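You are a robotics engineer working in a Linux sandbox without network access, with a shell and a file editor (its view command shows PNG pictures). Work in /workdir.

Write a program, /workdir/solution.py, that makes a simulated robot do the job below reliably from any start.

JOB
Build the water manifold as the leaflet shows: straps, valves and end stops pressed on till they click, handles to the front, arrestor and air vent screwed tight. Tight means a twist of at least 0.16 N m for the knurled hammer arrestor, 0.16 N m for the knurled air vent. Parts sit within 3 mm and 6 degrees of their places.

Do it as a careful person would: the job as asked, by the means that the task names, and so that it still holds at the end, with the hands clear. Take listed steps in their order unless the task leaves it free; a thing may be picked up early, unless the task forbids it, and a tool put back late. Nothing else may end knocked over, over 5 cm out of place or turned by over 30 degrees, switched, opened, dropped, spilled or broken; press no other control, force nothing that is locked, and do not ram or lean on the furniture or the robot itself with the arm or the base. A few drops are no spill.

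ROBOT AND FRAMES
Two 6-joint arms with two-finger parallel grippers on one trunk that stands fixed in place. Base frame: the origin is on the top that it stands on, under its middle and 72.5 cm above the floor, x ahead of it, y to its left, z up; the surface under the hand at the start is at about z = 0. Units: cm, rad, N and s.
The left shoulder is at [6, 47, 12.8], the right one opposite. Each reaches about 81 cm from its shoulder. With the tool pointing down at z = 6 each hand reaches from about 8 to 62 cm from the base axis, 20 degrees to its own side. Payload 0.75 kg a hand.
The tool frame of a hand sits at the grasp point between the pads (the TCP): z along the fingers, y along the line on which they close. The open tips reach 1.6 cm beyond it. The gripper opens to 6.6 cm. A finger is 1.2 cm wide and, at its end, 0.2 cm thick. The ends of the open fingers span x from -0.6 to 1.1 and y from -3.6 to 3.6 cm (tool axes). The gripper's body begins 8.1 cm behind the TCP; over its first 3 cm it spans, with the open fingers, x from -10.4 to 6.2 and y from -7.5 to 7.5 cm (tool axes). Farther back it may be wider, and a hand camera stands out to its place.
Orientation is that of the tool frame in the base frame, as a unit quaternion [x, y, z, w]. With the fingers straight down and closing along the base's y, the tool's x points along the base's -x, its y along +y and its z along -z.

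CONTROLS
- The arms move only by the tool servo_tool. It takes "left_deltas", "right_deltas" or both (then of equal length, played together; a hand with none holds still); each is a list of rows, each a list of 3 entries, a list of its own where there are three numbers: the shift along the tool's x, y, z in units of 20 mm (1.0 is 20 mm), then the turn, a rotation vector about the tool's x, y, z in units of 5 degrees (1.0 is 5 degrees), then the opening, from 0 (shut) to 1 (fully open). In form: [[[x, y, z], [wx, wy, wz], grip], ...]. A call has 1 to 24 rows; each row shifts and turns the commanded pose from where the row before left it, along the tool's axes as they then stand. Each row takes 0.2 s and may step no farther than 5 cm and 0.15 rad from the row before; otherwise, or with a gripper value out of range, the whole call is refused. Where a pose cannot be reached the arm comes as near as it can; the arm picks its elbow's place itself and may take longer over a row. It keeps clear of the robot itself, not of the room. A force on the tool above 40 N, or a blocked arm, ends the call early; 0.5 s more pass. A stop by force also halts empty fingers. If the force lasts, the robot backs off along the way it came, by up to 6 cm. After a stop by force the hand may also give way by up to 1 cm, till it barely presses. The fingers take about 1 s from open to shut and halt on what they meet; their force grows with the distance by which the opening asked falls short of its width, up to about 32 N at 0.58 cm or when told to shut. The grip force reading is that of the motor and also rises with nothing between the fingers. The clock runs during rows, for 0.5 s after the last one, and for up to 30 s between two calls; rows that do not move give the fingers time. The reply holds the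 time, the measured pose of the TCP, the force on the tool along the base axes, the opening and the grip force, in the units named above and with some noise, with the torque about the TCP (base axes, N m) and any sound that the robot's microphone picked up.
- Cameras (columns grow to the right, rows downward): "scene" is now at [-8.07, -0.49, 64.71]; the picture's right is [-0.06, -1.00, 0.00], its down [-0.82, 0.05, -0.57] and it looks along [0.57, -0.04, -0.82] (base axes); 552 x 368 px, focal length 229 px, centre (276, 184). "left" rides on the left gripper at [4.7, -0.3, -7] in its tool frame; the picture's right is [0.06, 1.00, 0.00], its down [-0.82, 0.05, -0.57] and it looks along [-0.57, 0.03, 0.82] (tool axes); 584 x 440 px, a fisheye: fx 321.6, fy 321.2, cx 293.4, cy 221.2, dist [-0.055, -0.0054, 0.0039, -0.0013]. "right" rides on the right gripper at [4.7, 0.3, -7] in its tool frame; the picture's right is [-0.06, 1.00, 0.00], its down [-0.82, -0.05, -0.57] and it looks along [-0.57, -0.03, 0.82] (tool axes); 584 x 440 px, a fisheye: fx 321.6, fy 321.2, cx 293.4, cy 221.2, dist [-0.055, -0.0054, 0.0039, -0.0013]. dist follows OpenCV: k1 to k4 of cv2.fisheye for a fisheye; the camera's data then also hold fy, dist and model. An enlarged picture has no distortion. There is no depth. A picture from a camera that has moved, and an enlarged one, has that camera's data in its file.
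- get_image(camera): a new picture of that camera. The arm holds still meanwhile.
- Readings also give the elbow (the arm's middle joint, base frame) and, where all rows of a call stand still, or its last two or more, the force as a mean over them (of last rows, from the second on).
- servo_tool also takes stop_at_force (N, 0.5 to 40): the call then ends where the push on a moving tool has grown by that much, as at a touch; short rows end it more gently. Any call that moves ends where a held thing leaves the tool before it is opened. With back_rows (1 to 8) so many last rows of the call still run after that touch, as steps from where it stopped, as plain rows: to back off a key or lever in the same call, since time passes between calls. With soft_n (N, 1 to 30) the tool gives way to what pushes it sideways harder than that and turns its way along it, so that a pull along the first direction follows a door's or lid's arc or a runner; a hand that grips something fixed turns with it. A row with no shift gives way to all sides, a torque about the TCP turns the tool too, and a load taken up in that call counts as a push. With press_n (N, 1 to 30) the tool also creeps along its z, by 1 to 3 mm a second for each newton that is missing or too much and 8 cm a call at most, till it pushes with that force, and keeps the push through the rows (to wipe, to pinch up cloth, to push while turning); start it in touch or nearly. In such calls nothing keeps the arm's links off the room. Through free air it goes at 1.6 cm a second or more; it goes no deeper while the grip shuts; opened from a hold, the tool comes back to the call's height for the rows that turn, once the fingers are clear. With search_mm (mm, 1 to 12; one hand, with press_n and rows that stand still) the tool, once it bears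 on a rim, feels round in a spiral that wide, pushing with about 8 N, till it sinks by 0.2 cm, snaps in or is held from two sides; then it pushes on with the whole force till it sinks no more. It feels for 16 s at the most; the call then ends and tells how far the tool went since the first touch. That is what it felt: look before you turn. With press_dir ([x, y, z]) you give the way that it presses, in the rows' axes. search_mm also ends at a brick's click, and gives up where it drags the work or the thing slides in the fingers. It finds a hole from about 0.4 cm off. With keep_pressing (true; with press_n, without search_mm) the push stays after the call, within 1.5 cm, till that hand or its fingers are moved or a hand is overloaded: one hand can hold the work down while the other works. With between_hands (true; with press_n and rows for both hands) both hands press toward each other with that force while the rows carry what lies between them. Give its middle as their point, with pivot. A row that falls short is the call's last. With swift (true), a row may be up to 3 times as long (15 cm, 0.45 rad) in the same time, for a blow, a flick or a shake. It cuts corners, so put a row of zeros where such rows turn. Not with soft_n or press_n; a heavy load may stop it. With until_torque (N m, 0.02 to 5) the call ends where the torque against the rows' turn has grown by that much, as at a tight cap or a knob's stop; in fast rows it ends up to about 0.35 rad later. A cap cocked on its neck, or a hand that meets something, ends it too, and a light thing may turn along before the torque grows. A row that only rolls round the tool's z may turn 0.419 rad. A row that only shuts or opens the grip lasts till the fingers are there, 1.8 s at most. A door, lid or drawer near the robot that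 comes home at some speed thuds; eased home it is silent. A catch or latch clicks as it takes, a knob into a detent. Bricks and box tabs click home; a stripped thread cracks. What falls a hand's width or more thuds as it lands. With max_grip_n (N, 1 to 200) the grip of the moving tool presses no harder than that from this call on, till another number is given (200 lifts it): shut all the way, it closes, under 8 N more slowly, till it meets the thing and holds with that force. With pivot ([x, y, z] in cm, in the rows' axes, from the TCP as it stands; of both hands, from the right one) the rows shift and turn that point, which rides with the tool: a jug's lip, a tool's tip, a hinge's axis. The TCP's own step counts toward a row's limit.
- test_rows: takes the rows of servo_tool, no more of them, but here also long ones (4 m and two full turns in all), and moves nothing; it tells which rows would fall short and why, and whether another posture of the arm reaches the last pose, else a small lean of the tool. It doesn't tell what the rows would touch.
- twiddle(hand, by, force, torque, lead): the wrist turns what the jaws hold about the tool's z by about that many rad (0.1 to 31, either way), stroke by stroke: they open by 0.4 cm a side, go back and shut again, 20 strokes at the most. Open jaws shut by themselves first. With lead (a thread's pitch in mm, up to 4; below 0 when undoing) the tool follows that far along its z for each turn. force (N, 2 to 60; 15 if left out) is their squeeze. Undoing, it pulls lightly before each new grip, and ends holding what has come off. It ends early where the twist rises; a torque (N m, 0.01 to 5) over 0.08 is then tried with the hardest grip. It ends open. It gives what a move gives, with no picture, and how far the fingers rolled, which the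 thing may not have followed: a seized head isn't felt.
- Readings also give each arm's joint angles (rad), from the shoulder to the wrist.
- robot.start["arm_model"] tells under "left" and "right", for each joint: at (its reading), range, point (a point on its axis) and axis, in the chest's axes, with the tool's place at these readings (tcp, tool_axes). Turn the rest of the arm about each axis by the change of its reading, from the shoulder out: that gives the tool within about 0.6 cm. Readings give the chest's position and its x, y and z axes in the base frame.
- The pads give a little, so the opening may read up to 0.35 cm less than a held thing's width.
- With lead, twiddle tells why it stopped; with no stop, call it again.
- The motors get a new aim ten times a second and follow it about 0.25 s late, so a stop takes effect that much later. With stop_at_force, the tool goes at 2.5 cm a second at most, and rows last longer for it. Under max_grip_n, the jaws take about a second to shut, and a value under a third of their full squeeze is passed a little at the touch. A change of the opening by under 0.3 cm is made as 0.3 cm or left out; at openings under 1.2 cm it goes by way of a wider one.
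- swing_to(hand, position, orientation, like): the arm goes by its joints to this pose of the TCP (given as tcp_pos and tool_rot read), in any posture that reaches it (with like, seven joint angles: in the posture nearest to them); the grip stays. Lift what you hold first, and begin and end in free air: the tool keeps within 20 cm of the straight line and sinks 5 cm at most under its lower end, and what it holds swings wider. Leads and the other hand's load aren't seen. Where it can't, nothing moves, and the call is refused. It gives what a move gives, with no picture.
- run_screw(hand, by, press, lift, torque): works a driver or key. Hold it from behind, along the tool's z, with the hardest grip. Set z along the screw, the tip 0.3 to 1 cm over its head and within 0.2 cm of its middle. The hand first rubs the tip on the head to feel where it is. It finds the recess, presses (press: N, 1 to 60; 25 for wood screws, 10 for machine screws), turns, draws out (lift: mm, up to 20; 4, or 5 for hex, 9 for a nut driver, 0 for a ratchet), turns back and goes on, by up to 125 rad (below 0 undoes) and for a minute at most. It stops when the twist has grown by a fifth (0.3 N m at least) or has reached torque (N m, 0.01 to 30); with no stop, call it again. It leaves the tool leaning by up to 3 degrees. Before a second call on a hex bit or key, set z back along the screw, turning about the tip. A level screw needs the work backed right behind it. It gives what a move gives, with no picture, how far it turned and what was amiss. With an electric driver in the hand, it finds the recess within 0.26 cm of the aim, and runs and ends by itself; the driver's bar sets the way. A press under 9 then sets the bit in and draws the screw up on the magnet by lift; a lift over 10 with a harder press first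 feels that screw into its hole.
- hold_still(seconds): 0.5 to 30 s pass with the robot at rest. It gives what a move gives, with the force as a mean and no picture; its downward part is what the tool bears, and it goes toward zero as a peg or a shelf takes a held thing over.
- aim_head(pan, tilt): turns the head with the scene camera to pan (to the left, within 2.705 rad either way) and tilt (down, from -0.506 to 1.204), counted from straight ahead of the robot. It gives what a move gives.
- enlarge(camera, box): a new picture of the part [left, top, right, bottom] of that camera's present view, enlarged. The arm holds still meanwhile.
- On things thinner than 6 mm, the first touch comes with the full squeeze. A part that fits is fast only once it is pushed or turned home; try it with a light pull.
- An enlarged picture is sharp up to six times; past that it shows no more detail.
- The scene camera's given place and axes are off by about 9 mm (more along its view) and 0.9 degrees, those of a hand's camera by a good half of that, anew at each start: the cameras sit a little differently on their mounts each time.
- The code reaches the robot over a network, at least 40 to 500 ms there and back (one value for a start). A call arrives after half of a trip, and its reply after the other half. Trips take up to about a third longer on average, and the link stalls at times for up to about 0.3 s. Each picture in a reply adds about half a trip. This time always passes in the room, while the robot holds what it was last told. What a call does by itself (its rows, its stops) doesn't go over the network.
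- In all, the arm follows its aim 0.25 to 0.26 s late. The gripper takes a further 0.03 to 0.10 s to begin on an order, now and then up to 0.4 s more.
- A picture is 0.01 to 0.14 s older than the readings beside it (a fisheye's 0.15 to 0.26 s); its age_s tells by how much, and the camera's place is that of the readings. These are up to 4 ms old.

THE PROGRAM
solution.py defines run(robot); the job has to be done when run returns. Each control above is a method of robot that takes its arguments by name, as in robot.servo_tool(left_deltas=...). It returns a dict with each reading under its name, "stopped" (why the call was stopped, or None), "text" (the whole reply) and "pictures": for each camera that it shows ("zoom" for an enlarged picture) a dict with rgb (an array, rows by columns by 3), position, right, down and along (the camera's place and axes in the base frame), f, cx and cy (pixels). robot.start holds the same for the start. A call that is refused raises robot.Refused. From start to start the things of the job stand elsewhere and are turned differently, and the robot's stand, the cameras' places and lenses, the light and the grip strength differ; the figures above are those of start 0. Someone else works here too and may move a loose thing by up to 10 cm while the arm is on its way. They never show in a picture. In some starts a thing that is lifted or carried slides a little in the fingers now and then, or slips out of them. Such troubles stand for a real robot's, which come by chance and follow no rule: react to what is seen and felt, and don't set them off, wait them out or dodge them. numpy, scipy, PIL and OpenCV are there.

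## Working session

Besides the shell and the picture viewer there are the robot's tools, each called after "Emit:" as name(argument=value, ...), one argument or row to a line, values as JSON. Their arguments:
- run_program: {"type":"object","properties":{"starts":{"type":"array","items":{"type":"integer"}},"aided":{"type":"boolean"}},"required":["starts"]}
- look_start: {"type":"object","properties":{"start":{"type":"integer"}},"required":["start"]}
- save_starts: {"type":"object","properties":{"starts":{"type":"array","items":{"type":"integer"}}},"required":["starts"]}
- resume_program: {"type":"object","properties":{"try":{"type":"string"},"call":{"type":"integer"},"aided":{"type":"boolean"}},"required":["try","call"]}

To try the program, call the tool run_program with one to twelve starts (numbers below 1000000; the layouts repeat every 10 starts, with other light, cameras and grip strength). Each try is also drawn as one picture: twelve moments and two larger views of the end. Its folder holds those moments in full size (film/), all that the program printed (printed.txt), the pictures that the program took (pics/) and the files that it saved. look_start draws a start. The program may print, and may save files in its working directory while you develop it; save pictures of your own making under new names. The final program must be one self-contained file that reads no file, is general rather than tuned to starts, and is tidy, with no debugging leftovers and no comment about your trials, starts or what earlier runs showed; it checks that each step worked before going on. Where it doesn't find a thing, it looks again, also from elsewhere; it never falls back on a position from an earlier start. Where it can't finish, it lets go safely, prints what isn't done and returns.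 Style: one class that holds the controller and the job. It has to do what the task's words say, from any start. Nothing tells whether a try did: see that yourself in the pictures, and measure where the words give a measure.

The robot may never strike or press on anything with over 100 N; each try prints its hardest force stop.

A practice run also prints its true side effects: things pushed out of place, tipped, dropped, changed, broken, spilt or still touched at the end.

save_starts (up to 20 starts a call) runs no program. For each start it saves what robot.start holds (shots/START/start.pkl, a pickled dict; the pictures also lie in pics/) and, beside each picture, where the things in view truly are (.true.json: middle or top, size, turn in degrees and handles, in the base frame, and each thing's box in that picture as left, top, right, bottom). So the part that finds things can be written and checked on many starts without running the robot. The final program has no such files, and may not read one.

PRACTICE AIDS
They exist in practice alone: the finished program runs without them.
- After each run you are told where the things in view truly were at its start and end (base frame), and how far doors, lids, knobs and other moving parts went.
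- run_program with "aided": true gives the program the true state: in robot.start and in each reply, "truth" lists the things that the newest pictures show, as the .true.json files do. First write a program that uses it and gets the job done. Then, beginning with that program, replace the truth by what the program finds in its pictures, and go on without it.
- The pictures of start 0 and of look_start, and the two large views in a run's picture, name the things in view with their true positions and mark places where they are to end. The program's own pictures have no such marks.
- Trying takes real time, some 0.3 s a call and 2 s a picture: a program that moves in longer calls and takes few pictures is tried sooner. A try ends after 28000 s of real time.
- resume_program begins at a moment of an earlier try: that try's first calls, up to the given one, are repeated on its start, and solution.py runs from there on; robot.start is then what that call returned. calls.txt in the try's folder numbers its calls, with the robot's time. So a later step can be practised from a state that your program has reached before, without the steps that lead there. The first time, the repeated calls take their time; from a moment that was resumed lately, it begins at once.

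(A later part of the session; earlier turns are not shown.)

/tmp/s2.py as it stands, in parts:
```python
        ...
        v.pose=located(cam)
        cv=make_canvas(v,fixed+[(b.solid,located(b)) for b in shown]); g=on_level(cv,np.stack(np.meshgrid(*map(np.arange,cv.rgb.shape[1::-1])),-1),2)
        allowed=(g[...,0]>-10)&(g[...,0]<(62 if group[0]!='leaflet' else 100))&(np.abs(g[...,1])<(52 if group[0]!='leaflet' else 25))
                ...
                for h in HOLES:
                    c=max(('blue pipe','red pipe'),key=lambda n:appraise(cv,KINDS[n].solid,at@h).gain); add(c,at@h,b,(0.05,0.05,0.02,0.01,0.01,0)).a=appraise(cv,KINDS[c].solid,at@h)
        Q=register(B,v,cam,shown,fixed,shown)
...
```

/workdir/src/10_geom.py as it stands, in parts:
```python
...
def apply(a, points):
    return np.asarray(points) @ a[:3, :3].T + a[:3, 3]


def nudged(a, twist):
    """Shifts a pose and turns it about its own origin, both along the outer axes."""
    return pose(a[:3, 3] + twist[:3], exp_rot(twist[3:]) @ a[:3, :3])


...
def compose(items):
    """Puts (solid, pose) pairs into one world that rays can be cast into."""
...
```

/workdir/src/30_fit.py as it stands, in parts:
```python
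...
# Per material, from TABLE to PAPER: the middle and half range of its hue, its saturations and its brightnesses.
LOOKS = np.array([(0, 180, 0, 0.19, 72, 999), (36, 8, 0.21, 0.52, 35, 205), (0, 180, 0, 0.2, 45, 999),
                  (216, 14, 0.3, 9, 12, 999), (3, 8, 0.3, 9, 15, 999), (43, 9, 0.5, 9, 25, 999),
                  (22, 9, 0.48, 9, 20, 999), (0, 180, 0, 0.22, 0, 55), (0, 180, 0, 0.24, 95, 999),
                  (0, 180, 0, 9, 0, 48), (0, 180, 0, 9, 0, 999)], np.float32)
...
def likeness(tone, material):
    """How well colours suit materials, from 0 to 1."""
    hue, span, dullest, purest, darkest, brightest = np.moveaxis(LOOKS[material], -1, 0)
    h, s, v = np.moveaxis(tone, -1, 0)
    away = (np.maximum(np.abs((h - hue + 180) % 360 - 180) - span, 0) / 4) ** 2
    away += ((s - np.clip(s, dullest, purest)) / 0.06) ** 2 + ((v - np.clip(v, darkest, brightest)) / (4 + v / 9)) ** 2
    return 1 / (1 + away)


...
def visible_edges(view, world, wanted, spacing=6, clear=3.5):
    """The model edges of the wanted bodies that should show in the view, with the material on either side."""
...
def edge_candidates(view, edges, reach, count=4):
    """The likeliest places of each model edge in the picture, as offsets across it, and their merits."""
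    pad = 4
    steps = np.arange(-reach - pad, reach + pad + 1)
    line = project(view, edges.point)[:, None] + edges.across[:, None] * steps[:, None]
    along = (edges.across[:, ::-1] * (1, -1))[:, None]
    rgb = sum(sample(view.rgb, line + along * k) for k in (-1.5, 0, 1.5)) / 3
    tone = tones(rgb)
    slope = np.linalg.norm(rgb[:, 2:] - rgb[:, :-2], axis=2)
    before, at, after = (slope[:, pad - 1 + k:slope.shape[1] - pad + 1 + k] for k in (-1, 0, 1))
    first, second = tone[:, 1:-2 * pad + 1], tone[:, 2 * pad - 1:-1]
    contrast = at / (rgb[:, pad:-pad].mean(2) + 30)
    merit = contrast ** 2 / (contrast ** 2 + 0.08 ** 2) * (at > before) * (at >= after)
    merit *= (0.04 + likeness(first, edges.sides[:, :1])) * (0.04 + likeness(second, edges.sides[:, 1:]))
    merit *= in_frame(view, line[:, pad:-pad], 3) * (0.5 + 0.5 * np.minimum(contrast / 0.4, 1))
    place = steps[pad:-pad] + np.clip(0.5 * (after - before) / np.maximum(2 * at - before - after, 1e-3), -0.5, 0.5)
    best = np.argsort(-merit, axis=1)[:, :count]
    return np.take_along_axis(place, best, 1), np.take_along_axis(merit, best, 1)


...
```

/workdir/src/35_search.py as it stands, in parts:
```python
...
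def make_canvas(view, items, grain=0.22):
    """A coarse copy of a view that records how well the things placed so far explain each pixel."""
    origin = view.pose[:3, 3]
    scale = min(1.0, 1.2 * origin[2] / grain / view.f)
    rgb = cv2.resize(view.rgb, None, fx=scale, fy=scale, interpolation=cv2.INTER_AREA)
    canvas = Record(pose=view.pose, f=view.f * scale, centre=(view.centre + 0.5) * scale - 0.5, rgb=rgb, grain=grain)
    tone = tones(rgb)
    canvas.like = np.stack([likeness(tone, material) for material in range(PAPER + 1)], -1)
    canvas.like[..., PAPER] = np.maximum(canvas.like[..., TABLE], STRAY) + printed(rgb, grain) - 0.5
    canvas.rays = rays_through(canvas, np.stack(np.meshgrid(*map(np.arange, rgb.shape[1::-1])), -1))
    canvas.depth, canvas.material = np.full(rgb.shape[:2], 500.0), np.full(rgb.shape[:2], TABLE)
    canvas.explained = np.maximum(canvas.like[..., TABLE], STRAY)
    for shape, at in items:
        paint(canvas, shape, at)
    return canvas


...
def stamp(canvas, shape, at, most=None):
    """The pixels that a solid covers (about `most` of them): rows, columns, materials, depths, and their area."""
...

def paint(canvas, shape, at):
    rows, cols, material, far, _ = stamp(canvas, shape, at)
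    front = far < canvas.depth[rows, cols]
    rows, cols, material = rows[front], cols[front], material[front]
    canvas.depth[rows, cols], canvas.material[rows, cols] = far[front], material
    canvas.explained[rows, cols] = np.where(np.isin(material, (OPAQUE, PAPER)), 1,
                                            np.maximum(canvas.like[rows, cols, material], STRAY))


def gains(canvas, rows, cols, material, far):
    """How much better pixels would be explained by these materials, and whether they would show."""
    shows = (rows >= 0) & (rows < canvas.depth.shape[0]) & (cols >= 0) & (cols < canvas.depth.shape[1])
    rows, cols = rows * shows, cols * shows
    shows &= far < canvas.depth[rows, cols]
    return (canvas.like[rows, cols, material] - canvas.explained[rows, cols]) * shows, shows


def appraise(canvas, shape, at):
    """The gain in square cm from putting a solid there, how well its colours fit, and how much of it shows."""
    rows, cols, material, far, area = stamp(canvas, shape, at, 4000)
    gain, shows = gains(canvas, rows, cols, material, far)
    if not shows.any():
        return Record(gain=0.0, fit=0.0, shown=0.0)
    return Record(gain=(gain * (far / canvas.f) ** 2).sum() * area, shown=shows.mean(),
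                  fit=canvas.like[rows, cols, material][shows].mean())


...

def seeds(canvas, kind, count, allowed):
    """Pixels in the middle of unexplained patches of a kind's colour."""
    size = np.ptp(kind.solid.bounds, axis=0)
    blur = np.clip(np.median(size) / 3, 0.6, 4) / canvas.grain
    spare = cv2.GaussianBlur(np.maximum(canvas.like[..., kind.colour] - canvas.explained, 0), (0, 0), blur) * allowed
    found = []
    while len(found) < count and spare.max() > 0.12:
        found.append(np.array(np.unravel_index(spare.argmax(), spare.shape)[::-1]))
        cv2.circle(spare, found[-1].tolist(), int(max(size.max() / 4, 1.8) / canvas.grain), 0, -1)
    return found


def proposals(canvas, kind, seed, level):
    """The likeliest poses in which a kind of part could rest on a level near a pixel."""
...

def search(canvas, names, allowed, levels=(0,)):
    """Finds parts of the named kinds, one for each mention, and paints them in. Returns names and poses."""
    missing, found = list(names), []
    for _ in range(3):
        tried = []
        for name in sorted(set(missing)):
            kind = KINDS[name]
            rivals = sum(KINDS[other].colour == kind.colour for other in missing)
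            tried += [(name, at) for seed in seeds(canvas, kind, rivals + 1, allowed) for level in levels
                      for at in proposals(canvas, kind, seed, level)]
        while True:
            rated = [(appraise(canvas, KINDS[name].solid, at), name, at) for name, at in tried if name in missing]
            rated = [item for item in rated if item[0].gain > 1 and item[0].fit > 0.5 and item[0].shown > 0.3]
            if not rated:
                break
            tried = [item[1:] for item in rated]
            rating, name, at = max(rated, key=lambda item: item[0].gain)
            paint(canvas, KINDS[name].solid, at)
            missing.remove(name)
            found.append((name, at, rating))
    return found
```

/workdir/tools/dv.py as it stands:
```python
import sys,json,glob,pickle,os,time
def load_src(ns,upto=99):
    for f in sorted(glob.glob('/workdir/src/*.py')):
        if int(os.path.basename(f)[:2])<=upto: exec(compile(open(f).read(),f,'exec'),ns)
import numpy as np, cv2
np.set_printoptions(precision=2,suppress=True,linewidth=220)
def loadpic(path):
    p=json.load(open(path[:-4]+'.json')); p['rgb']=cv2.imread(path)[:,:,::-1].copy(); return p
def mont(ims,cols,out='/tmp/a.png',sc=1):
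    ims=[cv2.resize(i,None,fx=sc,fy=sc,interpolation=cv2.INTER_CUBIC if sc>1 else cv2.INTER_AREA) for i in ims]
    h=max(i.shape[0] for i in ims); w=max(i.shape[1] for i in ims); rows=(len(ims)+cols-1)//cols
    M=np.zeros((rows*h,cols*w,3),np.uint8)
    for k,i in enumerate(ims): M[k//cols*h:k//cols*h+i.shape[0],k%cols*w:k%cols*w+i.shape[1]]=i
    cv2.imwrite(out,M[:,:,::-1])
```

View /tmp/a.png

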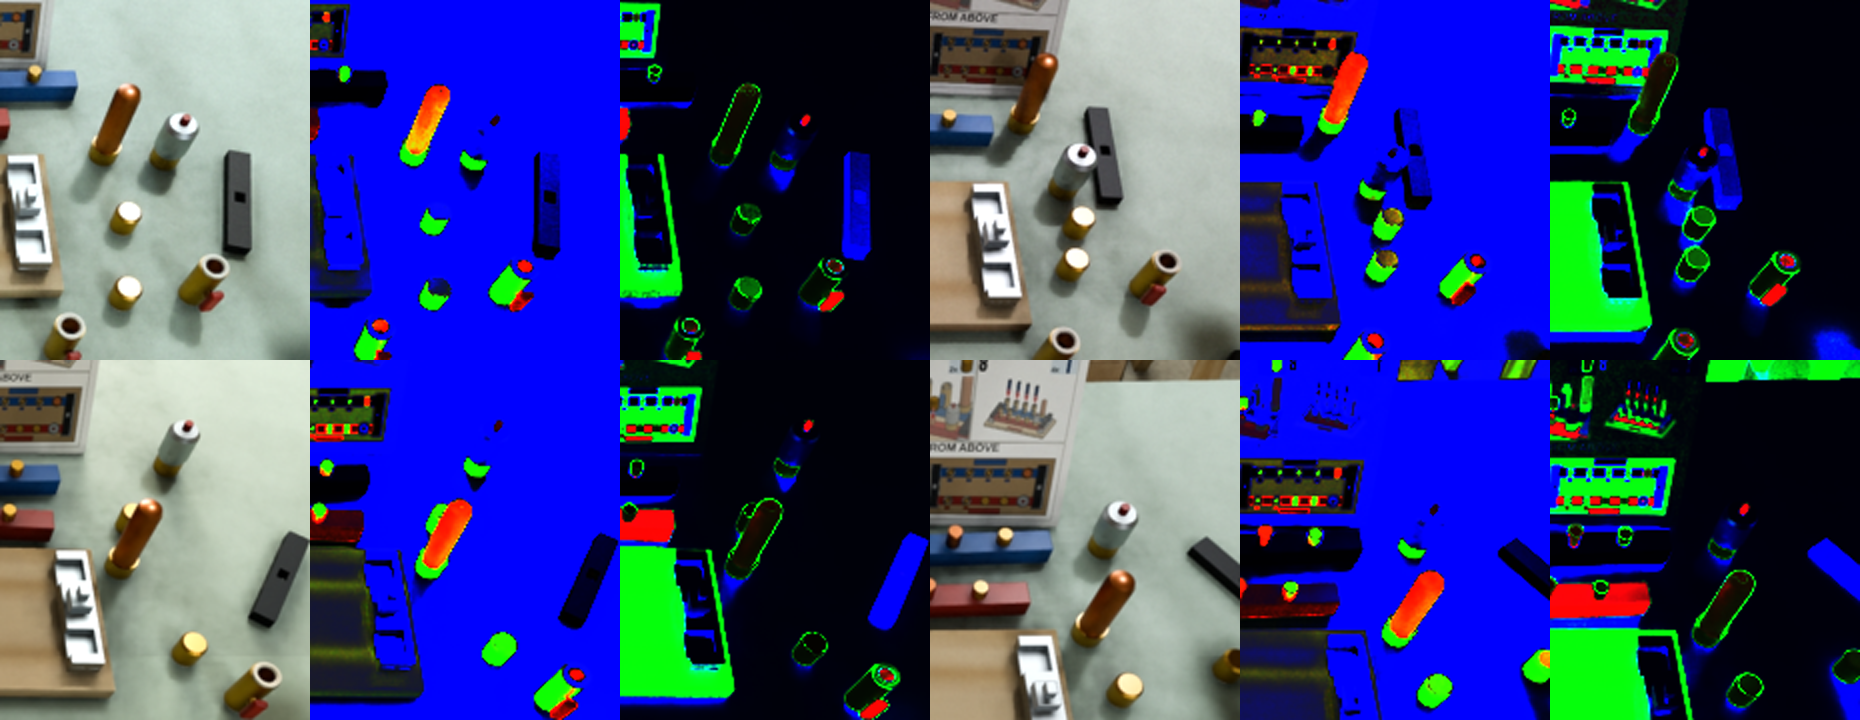

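```bash
cd /workdir && python3 - <<'E'
s=open('src/30_fit.py').read()
s=s.replace("(0, 180, 0, 0.19, 72, 999), (36","(0, 180, 0, 0.19, 78, 195), (36").replace("(0, 180, 0, 0.22, 0, 55)","(0, 180, 0, 0.22, 0, 62)")
s=s.replace("    return 1 / (1 + away)\n","    return np.maximum(1 / (1 + away), np.isin(material, (BRASS, COPPER)) * np.clip((v - 195) / 25, 0, 0.8))\n")
s=s.replace('"""How well colours suit materials, from 0 to 1."""','"""How well colours suit materials, from 0 to 1. Glare suits any metal."""')
s=s.replace("merit *= (0.04 + likeness(first, edges.sides[:, :1])) * (0.04 + likeness(second, edges.sides[:, 1:]))","merit *= np.sqrt(likeness(first, edges.sides[:, :1]) * likeness(second, edges.sides[:, 1:]))")
open('src/30_fit.py','w').write(s)
s=open('src/35_search.py').read()
s=s.replace("canvas = Record(pose=view.pose, f=view.f * scale, centre=(view.centre + 0.5) * scale - 0.5, rgb=rgb, grain=grain)","canvas = Record(pose=view.pose, f=view.f * scale, centre=(view.centre + 0.5) * scale - 0.5, grain=grain,\n                    view=view, items=[])")
s=s.replace("    canvas.like[..., PAPER] =","    canvas.like[..., STEEL] = np.minimum(canvas.like[..., STEEL], likeness(np.minimum(tone, (360, 9, 195)), TABLE))\n    canvas.like[..., PAPER] =")
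s=s.replace("def paint(canvas, shape, at):\n","def paint(canvas, shape, at):\n    canvas.items.append((shape, at))\n")
a=s.index('def appraise'); b=s.index('def seeds')
s=s[:a]+'''def gain_of(canvas, shape, at):
    """How many square cm more are explained by putting a solid there."""
    rows, cols, material, far, area = stamp(canvas, shape, at, 4000)
    return (gains(canvas, rows, cols, material, far)[0] * (far / canvas.f) ** 2).sum() * area


def appraise(canvas, shape, at):
    """How sure it is that a solid lies there, going by its colours and its outline, from 0 to 1."""
    rows, cols, material, far, _ = stamp(canvas, shape, at, 4000)
    shows = gains(canvas, rows, cols, material, far)[1]
    edges = visible_edges(canvas.view, compose([(shape, at)] + canvas.items), [0], 4)
    telling = shows & ~np.isin(material, (STEEL, WHITE))
    if len(edges.point) < 10 or not telling.any() or shows.mean() < 0.25:
        return 0.0
    reach = max(3, round(0.2 * canvas.view.f / far.mean()))
    outline_fit = np.average(edge_candidates(canvas.view, edges, reach)[1][:, 0], weights=edges.weight)
    return min(canvas.like[rows, cols, material][telling].mean(), 1) * min(outline_fit / 0.6, 1)


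def climb(canvas, shape, at, step):
    """Slides and turns a solid on its level for as long as that gains anything."""
    size = np.linalg.norm(np.ptp(apply(at, shape.bounds)[:, :2], axis=0)) / 2
    best = gain_of(canvas, shape, at)
    while step > 0.09:
        before = best
        for twist in np.diag([1, 1, 0, 0, 0, 1 / size])[[0, 1, 5]] * step:
            for tried in (nudged(at, twist), nudged(at, -twist)):
                gain = gain_of(canvas, shape, tried)
                if gain > best:
                    at, best = tried, gain
                    break
        if best == before:
            step /= 2
    return at


'''+s[b:]
a=s.index('def search')
s=s[:a]+'''def search(canvas, names, allowed, levels=(0,)):
    """Finds parts of the named kinds, one for each mention, and paints them in. Returns names and poses."""
    missing, found = list(names), []
    for least in (0.7, 0.55, 0.45):
        tried = []
        for name in sorted(set(missing)):
            kind = KINDS[name]
            rivals = sum(KINDS[other].colour == kind.colour for other in missing)
            tried += [(name, at, appraise(canvas, kind.solid, at) * (0.9 + 0.1 * at[2, 2]))
                      for seed in seeds(canvas, kind, rivals + 2, allowed) for level in levels
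                      for at in proposals(canvas, kind, seed, level)]
        while True:
            rated = [(gain_of(canvas, KINDS[name].solid, at) * sure, name, at, sure) for name, at, sure in tried
                     if name in missing and sure > least]
            if not rated or max(item[0] for item in rated) < 0.8:
                break
            _, name, at, sure = max(rated, key=lambda item: item[0])
            found.append((name, at, Record(gain=_,fit=sure)))
            paint(canvas, KINDS[name].solid, at)
            missing.remove(name)
    return found
'''
open('src/35_search.py','w').write(s)
s=open('/tmp/s2.py').read()
s=s.replace("cv.rgb.shape","cv.depth.shape").replace("appraise(cv,KINDS[n].solid,at@h).gain","gain_of(cv,KINDS[n].solid,at@h)").replace(".a=appraise(cv,KINDS[c].solid,at@h)",".a=Record(gain=9,fit=1)").replace("q<0.72","q<0.7 or b.a.fit<0.75")
open('/tmp/s2.py','w').write(s)
E
(python3 /tmp/s2.py 10 11 12 13 14 > /tmp/o1.txt 2>&1 &  python3 /tmp/s2.py 15 16 17 18 19 > /tmp/o2.txt 2>&1; wait); cat /tmp/o1.txt /tmp/o2.txt | cut -c1-1100
```

```text
10
  t 19.3 cam [ 0.36 -0.08 -1.02  0.5   0.19 -0.11]
   rack [47.4 30.7] 90  g 34.6 fit 0.61 q 0.78;   leaflet [56.3  0.8] -92  g 327.5 fit 0.65 q 0.76;22
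11
  t 21.8 cam [-0.09  0.08  0.74  0.09  0.73  0.15]
   blue bar [46.6 -0.5] -89  g 66.5 fit 0.88 q 0.69;   red bar [41.4 -6. ] -90  g 72.9 fit 0.91 q 0.64;   rack [42.4 22.9] 94  g 28.1 fit 0.59 q 0.78;   leaflet [ 52.9 -10.1] -88  g 534.3 fit 0.9 q 0.76;   blue valve [14.6 24.9] 138 LYING g 10.3 fit 0.82 q 0.72;22
12
  t 23.4 cam [-0.18  0.28  0.65 -0.95  0.8   0.35]
   rack [45.3 26. ] 85  g 40.0 fit 0.7 q 0.79;   leaflet [51.7 -8.4] -92  g 324.8 fit 0.63 q 0.73;   blue valve [ 7.7 19.2] 106 LYING g 10.3 fit 0.82 q 0.73;   strap [  5.9 -14.5] 0 LYING g 11.7 fit 0.8 q 0.67;22
13
  t 30.6 cam [ 0.35  0.3  -1.99 -0.48 -0.27  0.19]
   board [27.7 -5. ] -91  g 213.8 fit 0.72 q 0.74;   red bar [40.4 -3.3] -93  g 68.6 fit 0.84 q 0.66;   rack [48.4 24. ] 91  g 28.8 fit 0.57 q 0.78;   leaflet [52.9 -4.6] -89  g 268.1 fit 0.61 q 0.74;   blue valve [10.2 17. ] 152 LYING g 10.4 fit 0.81 q 0.76;22
14
  t 27.0 cam [-0.25  0.06 -0.22 -0.14 -0.29 -0.03]
   rack [41.6 21.8] 87  g 32.3 fit 0.59 q 0.77;   leaflet [52.5  0.1] -95  g 258.5 fit 0.61 q 0.6;   blue valve [12.7 20. ] 163 LYING g 10.2 fit 0.8 q 0.77;22
15
  t 27.0 cam [-0.37  0.34  0.11 -1.08 -0.28  0.37]
   blue bar [50.  -2.7] -90  g 58.2 fit 0.77 q 0.67;   red bar [44.6  1.7] -90  g 70.9 fit 0.85 q 0.62;   rack [48.5 30.5] 84  g 33.4 fit 0.52 q 0.72;   leaflet [56.3  0.4] -88  g 220.4 fit 0.61 q 0.71;   end stop [ 25.8 -20.5] 0  g 2.8 fit 0.73 q 0.76;   strap [29. 40.] 116  g 1.0 fit 1.0 q 0.67;22
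16
  t 21.2 cam [-0.75 -0.06  0.97  0.83 -1.03 -0.12]
   rack [44.3 25.5] 94  g 23.6 fit 0.51 q 0.78;   leaflet [53.1 -5. ] -89  g 241.7 fit 0.67 q 0.73;   blue valve [18.5 17.4] 124 LYING g 9.7 fit 0.83 q 0.81;   red valve [ 20.5 -28.5] -126  g 4.0 fit 0.73 q 0.83;22
17
  t 21.7 cam [-0.85 -0.05  1.55  0.16 -0.48 -0.15]
   rack [30.9 20. ] 97  g 31.9 fit 0.64 q 0.79;   leaflet [42.7 -5. ] -87  g 277.2 fit 0.8 q 0.74;   arrestor [ 33.9 -25.4] 79 LYING g 18.1 fit 0.83 q 0.72;22
18
  t 26.4 cam [ 0.17  0.14 -0.18 -0.67  0.32  0.15]
   blue bar [45.8 -4. ] -88  g 74.8 fit 0.92 q 0.69;   red bar [39.8 -5.7] -87  g 59.6 fit 0.74 q 0.67;   rack [39.  23.8] 91  g 29.3 fit 0.55 q 0.75;   leaflet [51.  -3.4] -90  g 314.0 fit 0.64 q 0.75;   blue valve [5.8 8.5] 91 LYING g 8.6 fit 0.71 q 0.66;22
19
  t 25.6 cam [-0.52 -0.17  1.22  1.06  0.43 -0.2 ]
   red bar [28.8 -5.5] -89  g 67.9 fit 0.91 q 0.7;   rack [29.3 21.7] 87  g 37.0 fit 0.62 q 0.75;   leaflet [40.8 -5.4] -92  g 249.2 fit 0.72 q 0.75;   blue valve [ 5.7 32.8] 47 LYING g 11.6 fit 0.73 q 0.64;   blue valve [ 65.6 -42.3] 57  g 5.2 fit 0.62 q 0.52;22
```

```bash
cd /workdir && ls -la . src tools runs && wc -l src/*
```

```text
.:
total 44
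drwxr-xr-x  8 agent agent 4096 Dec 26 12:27 .
drwxr-xr-x 22 root  root  4096 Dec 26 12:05 ..
drwxr-xr-x  2 agent agent 4096 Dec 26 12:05 pics
drwxr-xr-x 27 agent agent 4096 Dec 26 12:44 runs
drwxr-xr-x 12 agent agent 4096 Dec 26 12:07 shots
-rw-r--r--  1 agent agent 4165 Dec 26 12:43 solution.py
drwxr-xr-x  2 agent agent 4096 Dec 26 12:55 src
drwxr-xr-x  3 agent agent 4096 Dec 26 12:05 start0
drwxr-xr-x  2 agent agent 4096 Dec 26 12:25 tools

runs:
total 108
drwxr-xr-x 27 agent agent 4096 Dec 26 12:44 .
drwxr-xr-x  8 agent agent 4096 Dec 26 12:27 ..
drwxr-xr-x  4 agent agent 4096 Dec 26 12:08 002_start0
drwxr-xr-x  4 agent agent 4096 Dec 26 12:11 003_start1
drwxr-xr-x  4 agent agent 4096 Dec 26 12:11 003_start2
drwxr-xr-x  4 agent agent 4096 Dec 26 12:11 003_start3
drwxr-xr-x  4 agent agent 4096 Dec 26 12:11 003_start4
drwxr-xr-x  4 agent agent 4096 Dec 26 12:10 003_start5
drwxr-xr-x  4 agent agent 4096 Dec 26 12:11 003_start6
drwxr-xr-x  4 agent agent 4096 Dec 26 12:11 003_start7
drwxr-xr-x  4 agent agent 4096 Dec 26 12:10 003_start8
drwxr-xr-x  4 agent agent 4096 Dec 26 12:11 003_start9
drwxr-xr-x  4 agent agent 4096 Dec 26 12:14 004_start0
drwxr-xr-x  4 agent agent 4096 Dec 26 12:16 005_start0
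drwxr-xr-x  4 agent agent 4096 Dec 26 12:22 006_start0
drwxr-xr-x  4 agent agent 4096 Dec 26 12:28 007_start0
drwxr-xr-x  4 agent agent 4096 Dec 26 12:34 008_start0
drwxr-xr-x  4 agent agent 4096 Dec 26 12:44 009_start10
drwxr-xr-x  4 agent agent 4096 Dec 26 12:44 009_start11
drwxr-xr-x  4 agent agent 4096 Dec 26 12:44 009_start12
drwxr-xr-x  4 agent agent 4096 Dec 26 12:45 009_start13
drwxr-xr-x  4 agent agent 4096 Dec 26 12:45 009_start14
drwxr-xr-x  4 agent agent 4096 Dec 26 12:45 009_start15
drwxr-xr-x  4 agent agent 4096 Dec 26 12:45 009_start16
drwxr-xr-x  4 agent agent 4096 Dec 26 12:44 009_start17
drwxr-xr-x  4 agent agent 4096 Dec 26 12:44 009_start18
drwxr-xr-x  4 agent agent 4096 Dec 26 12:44 009_start19

src:
total 64
drwxr-xr-x 2 agent agent  4096 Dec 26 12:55 .
drwxr-xr-x 8 agent agent  4096 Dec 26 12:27 ..
-rw-r--r-- 1 agent agent 11233 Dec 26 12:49 10_geom.py
-rw-r--r-- 1 agent agent  4112 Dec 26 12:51 20_parts.py
-rw-r--r-- 1 agent agent  6618 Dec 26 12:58 30_fit.py
-rw-r--r-- 1 agent agent  9247 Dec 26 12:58 35_search.py
-rw-r--r-- 1 agent agent  5123 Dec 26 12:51 40_arm.py
-rw-r--r-- 1 agent agent  6647 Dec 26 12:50 50_belief.py

tools:
total 28
drwxr-xr-x 2 agent agent 4096 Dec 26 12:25 .
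drwxr-xr-x 8 agent agent 4096 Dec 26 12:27 ..
-rw-r--r-- 1 agent agent 3407 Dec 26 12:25 ba.py
-rw-r--r-- 1 agent agent 2717 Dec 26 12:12 base.py
-rw-r--r-- 1 agent agent  826 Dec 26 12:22 dv.py
-rw-r--r-- 1 agent agent  625 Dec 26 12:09 mont.py
-rw-r--r-- 1 agent agent 3073 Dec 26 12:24 pm.py
  262 src/10_geom.py
   73 src/20_parts.py
  116 src/30_fit.py
  181 src/35_search.py
   96 src/40_arm.py
  135 src/50_belief.py
  863 total
```

```bash
cd /workdir && cat src/10_geom.py src/20_parts.py
```

```text
"""Builds the water manifold shown on the leaflet with two arms.

All lengths are in cm. Every part has a small solid model made of blocks and
cones. The models are matched to the edges in the camera pictures, which tells
where the parts are and where the hands truly are relative to them.
"""
import itertools
import math
from types import SimpleNamespace as Record

import cv2
import numpy as np
from scipy.spatial.transform import Rotation

# ---------------------------------------------------------------- rigid motion

X, Y, Z = np.eye(3)
DEG = math.pi / 180


def unit(v):
    return v / np.maximum(np.linalg.norm(v, axis=-1, keepdims=True), 1e-12)


def exp_rot(w):
    return cv2.Rodrigues(np.asarray(w, float))[0]


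def log_rot(rot):
    return Rotation.from_matrix(rot).as_rotvec()


def pose(position=(0, 0, 0), rot=None):
    out = np.eye(4)
    out[:3, 3] = position
    if rot is not None:
        out[:3, :3] = rot
    return out


def turned(axis, angle):
    return pose(rot=exp_rot(axis * angle))


def inv(a):
    return pose(-a[:3, :3].T @ a[:3, 3], a[:3, :3].T)


def apply(a, points):
    return np.asarray(points) @ a[:3, :3].T + a[:3, 3]


def nudged(a, twist):
    """Shifts a pose and turns it about its own origin, both along the outer axes."""
    return pose(a[:3, 3] + twist[:3], exp_rot(twist[3:]) @ a[:3, :3])


def offset(a, b):
    """The twist that nudges pose b to pose a."""
    return np.r_[a[:3, 3] - b[:3, 3], log_rot(a[:3, :3] @ b[:3, :3].T)]


def adjoint(a):
    """Takes a twist in the frame of pose a to a twist about the outer origin."""
    rot = a[:3, :3]
    return np.block([[rot, np.cross(a[:3, 3], rot.T).T], [np.zeros((3, 3)), rot]])


def lifted(a, height):
    return pose(Z * height) @ a


def aligning(a, b):
    """The shortest rotation that takes direction a to direction b."""
    axis = np.cross(a, b)
    return exp_rot(unit(axis) * math.atan2(np.linalg.norm(axis), a @ b))


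def heading(v):
    return math.atan2(v[1], v[0])


def wrap(angle):
    return (angle + math.pi) % (2 * math.pi) - math.pi


# ---------------------------------------------------------------- solid models

OPAQUE, TABLE, WOOD, STEEL, BLUE, RED, BRASS, COPPER, BLACK, WHITE, BORE, PAPER = range(-1, 11)
CORNERS = np.array(list(itertools.product((0, 1), repeat=3)))
BLOCK_EDGES = np.array([(a, a + bit) for bit in (1, 2, 4) for a in range(8) if not a & bit])
BLOCK_FACES = np.array([(0, 1, 3, 2), (4, 6, 7, 5), (0, 4, 5, 1), (2, 3, 7, 6), (0, 2, 6, 4), (1, 5, 7, 3)])


def block(material, xs, ys, zs, top=None):
    """A box, or with top = (xs, ys) a box that tapers from zs[0] to zs[1]."""
    spans = [(sorted(xs), sorted(ys)), tuple(map(sorted, top or (xs, ys)))]
    return [('block', material, [(spans[k][0][i], spans[k][1][j], zs[k]) for i, j, k in CORNERS])]


def lathe(material, profile, at=(0, 0, 0), axis=Z):
    """A solid of revolution through the (height, radius) pairs of the profile."""
    return [('cone', material, [*(np.array(at) + axis * z0), *axis, z1 - z0, r0, r1])
            for (z0, r0), (z1, r1) in zip(profile, profile[1:])]


def solid(*groups):
    pieces = [piece for group in groups for piece in group]
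    blocks = [p for p in pieces if p[0] == 'block']
    cones = [p for p in pieces if p[0] == 'cone']
    shape = Record(blocks=np.array([p[2] for p in blocks], float).reshape(-1, 8, 3),
                   cones=np.array([p[2] for p in cones], float).reshape(-1, 9),
                   materials=np.array([p[1] for p in blocks + cones]))
    shape.skin = skin(shape)
    shape.bounds = np.where(CORNERS, shape.skin.max(0), shape.skin.min(0))
    return shape


def skin(shape, spacing=0.7):
    """Points all over the surface of a solid."""
    def fractions(length):
        return np.linspace(0, 1, 2 + int(length / spacing))[:, None]

    points = []
    for a, b, c, d in shape.blocks[:, BLOCK_FACES].reshape(-1, 4, 3):
        u, v = fractions(np.linalg.norm(b - a)), fractions(np.linalg.norm(d - a))[:, None]
        points.append((a + (b - a) * u) * (1 - v) + (d + (c - d) * u) * v)
    for *frame, length, r0, r1 in shape.cones:
        turn, v = fractions(2 * math.pi * max(r0, r1)) * 2 * math.pi, fractions(length)[:, None]
        ring = (X * np.cos(turn) + Y * np.sin(turn)) @ aligning(Z, np.array(frame[3:])).T
        points.append(frame[:3] + v * length * frame[3:] + ring * (r0 + (r1 - r0) * v))
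    points = np.concatenate([p.reshape(-1, 3) for p in points])
    return points[np.unique(np.round(points / (spacing / 2)), axis=0, return_index=True)[1]]


def compose(items):
    """Puts (solid, pose) pairs into one world that rays can be cast into."""
    blocks = np.concatenate([apply(at, s.blocks) for s, at in items])
    cones = np.concatenate([np.c_[apply(at, s.cones[:, :3]), s.cones[:, 3:6] @ at[:3, :3].T, s.cones[:, 6:]]
                            for s, at in items])
    owner = [[k] * len(s.blocks) for k, (s, _) in enumerate(items)]
    owner += [[k] * len(s.cones) for k, (s, _) in enumerate(items)]
    material = [s.materials[:len(s.blocks)] for s, _ in items] + [s.materials[len(s.blocks):] for s, _ in items]
    faces = blocks[:, BLOCK_FACES]
    middle = blocks.mean(1)
    normal = unit(np.cross(faces[:, :, 2] - faces[:, :, 0], faces[:, :, 3] - faces[:, :, 1]))
    normal *= np.sign(((faces.mean(2) - middle[:, None]) * normal).sum(2))[..., None]
    return Record(blocks=blocks, cones=cones, normal=normal, level=(normal * faces.mean(2)).sum(2),
                  owner=np.array(sum(owner, []) + [-1]), material=np.concatenate(material + [[TABLE]]),
                  middle=np.r_[middle, cones[:, :3] + cones[:, 3:6] * cones[:, 6:7] / 2],
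                  radius=np.r_[np.linalg.norm(blocks - middle[:, None], axis=2).max(1),
                               np.hypot(cones[:, 6] / 2, cones[:, 7:].max(1))])


def cast(world, origin, rays):
    """For unit rays: the piece that each meets first (-1: none), how far, and the normal there."""
    towards = world.middle - origin
    least = np.sqrt(np.maximum((towards ** 2).sum(1) - world.radius ** 2, 0))
    least[least == 0] = -np.inf
    piece, ray = np.nonzero(towards @ rays.T >= least[:, None])
    count = len(world.blocks)
    split = np.searchsorted(piece, count)
    with np.errstate(divide='ignore', invalid='ignore'):
        b, d = piece[:split], rays[ray[:split]]
        slope = np.einsum('kfc,kc->kf', world.normal[b], d)
        t = (world.level - world.normal @ origin)[b] / slope
        entering = np.where(slope < 0, t, -np.inf)
        t_block = entering.max(1)
        t_block[t_block > np.where(slope >= 0, t, np.inf).min(1)] = np.inf
        n_block = world.normal[b, entering.argmax(1)]

        cone, d = world.cones[piece[split:] - count], rays[ray[split:]]
        start, axis, length, r0 = origin - cone[:, :3], cone[:, 3:6], cone[:, 6], cone[:, 7]
        taper = (cone[:, 8] - r0) / length
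        sz, dz = (start * axis).sum(1), (d * axis).sum(1)
        sr, dr = start - axis * sz[:, None], d - axis * dz[:, None]
        qa = (dr * dr).sum(1) - (taper * dz) ** 2
        qb = (sr * dr).sum(1) - (r0 + taper * sz) * taper * dz
        qc = (sr * sr).sum(1) - (r0 + taper * sz) ** 2
        t_side = (-qb - np.sqrt(qb * qb - qa * qc)) / qa
        on_side = (sz + t_side * dz >= 0) & (sz + t_side * dz <= length)
        t_cap = (np.where(dz > 0, 0, length) - sz) / dz
        on_cap = (qa * t_cap + 2 * qb) * t_cap + qc <= 0
        t_cone = np.where(on_cap, t_cap, np.where(on_side, t_side, np.inf))
        n_cone = np.where(on_cap[:, None], -axis * np.sign(dz)[:, None],
                          unit(unit(sr + dr * t_side[:, None]) - axis * taper[:, None]))
    t = np.r_[t_block, t_cone]
    order = np.flatnonzero((t > 0) & np.isfinite(t))
    order = order[np.argsort(-t[order])]
    met, far, normal = np.full(len(rays), -1), np.full(len(rays), 1e3), np.tile(Z, (len(rays), 1))
    met[ray[order]], far[ray[order]], normal[ray[order]] = piece[order], t[order], np.r_[n_block, n_cone][order]
    return met, far, normal


def spread(counts):
    """For each of several lines, its index and evenly spaced fractions along it."""
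    counts = np.maximum(counts, 1).astype(int)
    index = np.repeat(np.arange(len(counts)), counts)
    return index, (np.arange(len(index)) - np.repeat(np.cumsum(counts) - counts, counts) + 0.5) / counts[index]


def outline(world, origin, spacing, chosen):
    """Points, tangents and pieces along the edges and contours of the chosen pieces, `spacing` rad apart."""
    count = len(world.blocks)
    step = spacing * np.maximum(np.linalg.norm(world.middle - origin, axis=1), 5)
    b, c = np.flatnonzero(chosen[:count]), np.flatnonzero(chosen[count:])
    cone = world.cones[c]
    axis, length, radii = cone[:, 3:6], cone[:, 6], cone[:, 7:]
    ends = np.stack([cone[:, :3], cone[:, :3] + axis * length[:, None]], 1)
    view = origin - cone[:, :3]
    height = (view * axis).sum(1)
    across = view - axis * height[:, None]
    u = unit(across + 1e-9)
    v = np.cross(axis, u)
    cosine = (radii[:, 0] + (radii[:, 1] - radii[:, 0]) / length * height) / (np.linalg.norm(across, axis=1) + 1e-9)
    seen = np.abs(cosine) < 1
    lines, pieces = [world.blocks[b][:, BLOCK_EDGES].reshape(-1, 2, 3)], [np.repeat(b, 12)]
    for side in (1, -1):
        radial = u * cosine[:, None] + v * side * np.sqrt(np.maximum(1 - cosine ** 2, 0))[:, None]
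        lines.append((ends + radii[:, :, None] * radial[:, None])[seen])
        pieces.append(c[seen] + count)
    lines, pieces = np.concatenate(lines), np.concatenate(pieces)
    along = lines[:, 1] - lines[:, 0]
    k, t = spread(np.round(np.linalg.norm(along, axis=1) / step[pieces]))
    rim, turn = spread(np.round(2 * math.pi * radii / step[c + count, None]).ravel())
    cos, sin = np.cos(2 * math.pi * turn)[:, None], np.sin(2 * math.pi * turn)[:, None]
    ring = ends.reshape(-1, 3)[rim] + radii.ravel()[rim, None] * (u[rim // 2] * cos + v[rim // 2] * sin)
    return (np.r_[lines[k, 0] + along[k] * t[:, None], ring],
            np.r_[unit(along[k]), v[rim // 2] * cos - u[rim // 2] * sin],
            np.r_[pieces[k], c[rim // 2] + count])


# ---------------------------------------------------------------- cameras

def camera_pose(picture):
    axes = np.c_[picture['right'], picture['down'], picture['along']]
    return pose(picture['position'], Rotation.from_matrix(axes).as_matrix())


def project(view, points):
    local = apply(inv(view.pose), points)
    return local[..., :2] / np.maximum(local[..., 2:], 1e-3) * view.f + view.centre


def rays_through(view, pixels):
    flat = (np.asarray(pixels, float) - view.centre) / view.f
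    return unit(np.concatenate([flat, np.ones_like(flat[..., :1])], -1)) @ view.pose[:3, :3].T


def on_level(view, pixels, height):
    rays = rays_through(view, pixels)
    return view.pose[:3, 3] + rays * (height - view.pose[2, 3]) / rays[..., 2:]


def in_frame(view, pixels, margin=0):
    size = view.rgb.shape[1::-1]
    return ((pixels >= margin) & (pixels <= np.array(size) - 1 - margin)).all(-1)


def sample(image, pixels):
    pixels = np.asarray(pixels, np.float32)
    return cv2.remap(image, pixels[..., 0], pixels[..., 1], cv2.INTER_LINEAR, borderMode=cv2.BORDER_REPLICATE)


# ---------------------------------------------------------------- the parts
# A part's frame lies in the middle of its foot; on the board, x runs to the right and y to the back.

PORT_PITCH, BAR_ROW, POST_X = 5.4, 4.2, 14.85
UPRIGHT = pose()
HOLES = [pose((x, y, 0.4)) for y in (-5, 0, 5) for x in (-2.5, 2.5)]


def board_solid():
    pieces = [block(WOOD, (-18, 18), (-8.48, 8.48), (0, 1.8)),
              block(BLUE, (-4.48, 4.48), (6.48, 8.15), (1.75, 1.81)),
              block(RED, (-4.48, 4.48), (-6.48, -8.15), (1.75, 1.81))]
    for side in (1, -1):
        xs, x = (side * 13.45, side * 16.6), side * POST_X
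        pieces += [block(STEEL, xs, ys, (2.78, 4)) for ys in ((-6.6, -5.6), (-2.8, 2.8), (5.6, 6.6))]
        pieces += [block(STEEL, xs, (-6.6, 6.6), (1.8, 2.78)),
                   block(STEEL, (side * 16.1, side * 16.6), (-6.6, 6.6), (2.78, 4)),
                   block(STEEL, (x - 1.12, x + 1.12), (-1.12, 1.12), (4, 5.4)),
                   block(STEEL, (x - 0.52, x + 0.52), (-0.52, 0.52), (5.4, 6.7))]
    return solid(*pieces)


def bar_solid(colour):
    stubs = [lathe(COPPER, [(2.5, 0.77), (4.62, 0.77), (4.72, 0.67)], X * PORT_PITCH * k) for k in (-2, -1, 0, 1)]
    return solid(block(colour, (-16, 16), (-1.28, 1.28), (0, 2.5)), *stubs,
                 lathe(BRASS, [(2.5, 0.77), (3.83, 0.77), (3.93, 0.67)], X * PORT_PITCH * 2))


def valve_solid(colour):
    return solid(lathe(WHITE, [(0, 1.27), (0.15, 1.27)]), lathe(BRASS, [(0.15, 1.34), (5.85, 1.34)]),
                 lathe(WHITE, [(5.85, 1.27), (6, 1.27)]), lathe(BORE, [(-0.005, 0.8), (6.005, 0.8)]),
                 lathe(BRASS, [(1.2, 0.49), (1.96, 0.49)], Z * 3, -Y),
                 block(colour, (-0.57, 0.57), (-1.96, -2.635), (1.47, 4.53)))


def pipe_solid(colour):
    return solid(lathe(colour, [(0, 0.77), (9, 0.77)]), lathe(BORE, [(-0.005, 0.575), (9.005, 0.575)]))


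def lying(height, radius, slope=0.0, roll=0.0):
    """The pose of a round part that lies along x with its middle over the origin."""
    return pose(Z * radius) @ turned(Y, math.pi / 2 + slope) @ turned(Z, roll) @ pose(-Z * height / 2)


def kind(shape, colour, *rests):
    """rests: the ways in which it can rest on a table, each with the range of headings worth trying."""
    return Record(solid=shape, colour=colour, rests=[(at, span * DEG) for at, span in rests])


KINDS = {
    'board': kind(board_solid(), WOOD, (UPRIGHT, 360)),
    'leaflet': kind(solid(block(PAPER, (-21, 21), (0, 0.3), (0.2, 25.9), ((-21, 21), (14.85, 15.15)))),
                    PAPER, (turned(Z, -105 * DEG), 30)),
    'rack': kind(solid(block(WOOD, (-4.7, 4.7), (-7.2, 7.2), (0, 2.97))), WOOD, (UPRIGHT, 180)),
    'strap': kind(solid(*[block(BLACK, (-1.19, 1.19), (s * 0.55, s * 6.37), (0, 1.37)) for s in (1, -1)],
                        *[block(BLACK, (s * 0.55, s * 1.19), (-0.55, 0.55), (0, 1.37)) for s in (1, -1)]),
                  BLACK, (UPRIGHT, 180), (lying(1.37, 1.19), 180)),
    'end stop': kind(solid(lathe(BRASS, [(0, 1.33), (2.62, 1.33), (2.93, 1.03)])),
                     BRASS, (UPRIGHT, 0), (lying(2.93, 1.35), 360)),
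    'vent': kind(solid(lathe(BRASS, [(0, 1.59), (1.93, 1.59)]),
                       lathe(STEEL, [(1.93, 1.59), (2.4, 1.78), (5.72, 1.78), (6.22, 1.375)]),
                       lathe(RED, [(6.22, 0.485), (7.15, 0.485)])),
                 STEEL, (UPRIGHT, 0), (lying(7.15, 1.8), 360)),
    'arrestor': kind(solid(lathe(BRASS, [(0, 1.595), (1.77, 1.595)]),
                           lathe(COPPER, [(1.77, 1.33), (9.53, 1.33), (10.03, 1.2), (10.43, 0.85), (10.68, 0.28)])),
                     COPPER, (UPRIGHT, 0), (lying(10.7, 1.5, 2 * DEG), 360))}
for name, colour in (('blue', BLUE), ('red', RED)):
    KINDS[f'{name} bar'] = kind(bar_solid(colour), colour, (UPRIGHT, 360), *[
        (pose(Z * 1.28) @ turned(X, side * math.pi / 2) @ pose(-Z * 1.25), 360) for side in (1, -1)])
    KINDS[f'{name} valve'] = kind(valve_solid(colour), BRASS, (UPRIGHT, 360), (lying(6, 1.35, 0, 17 * DEG), 360))
    KINDS[f'{name} pipe'] = kind(pipe_solid(colour), colour, (lying(9, 0.8), 180), (UPRIGHT, 0))
```

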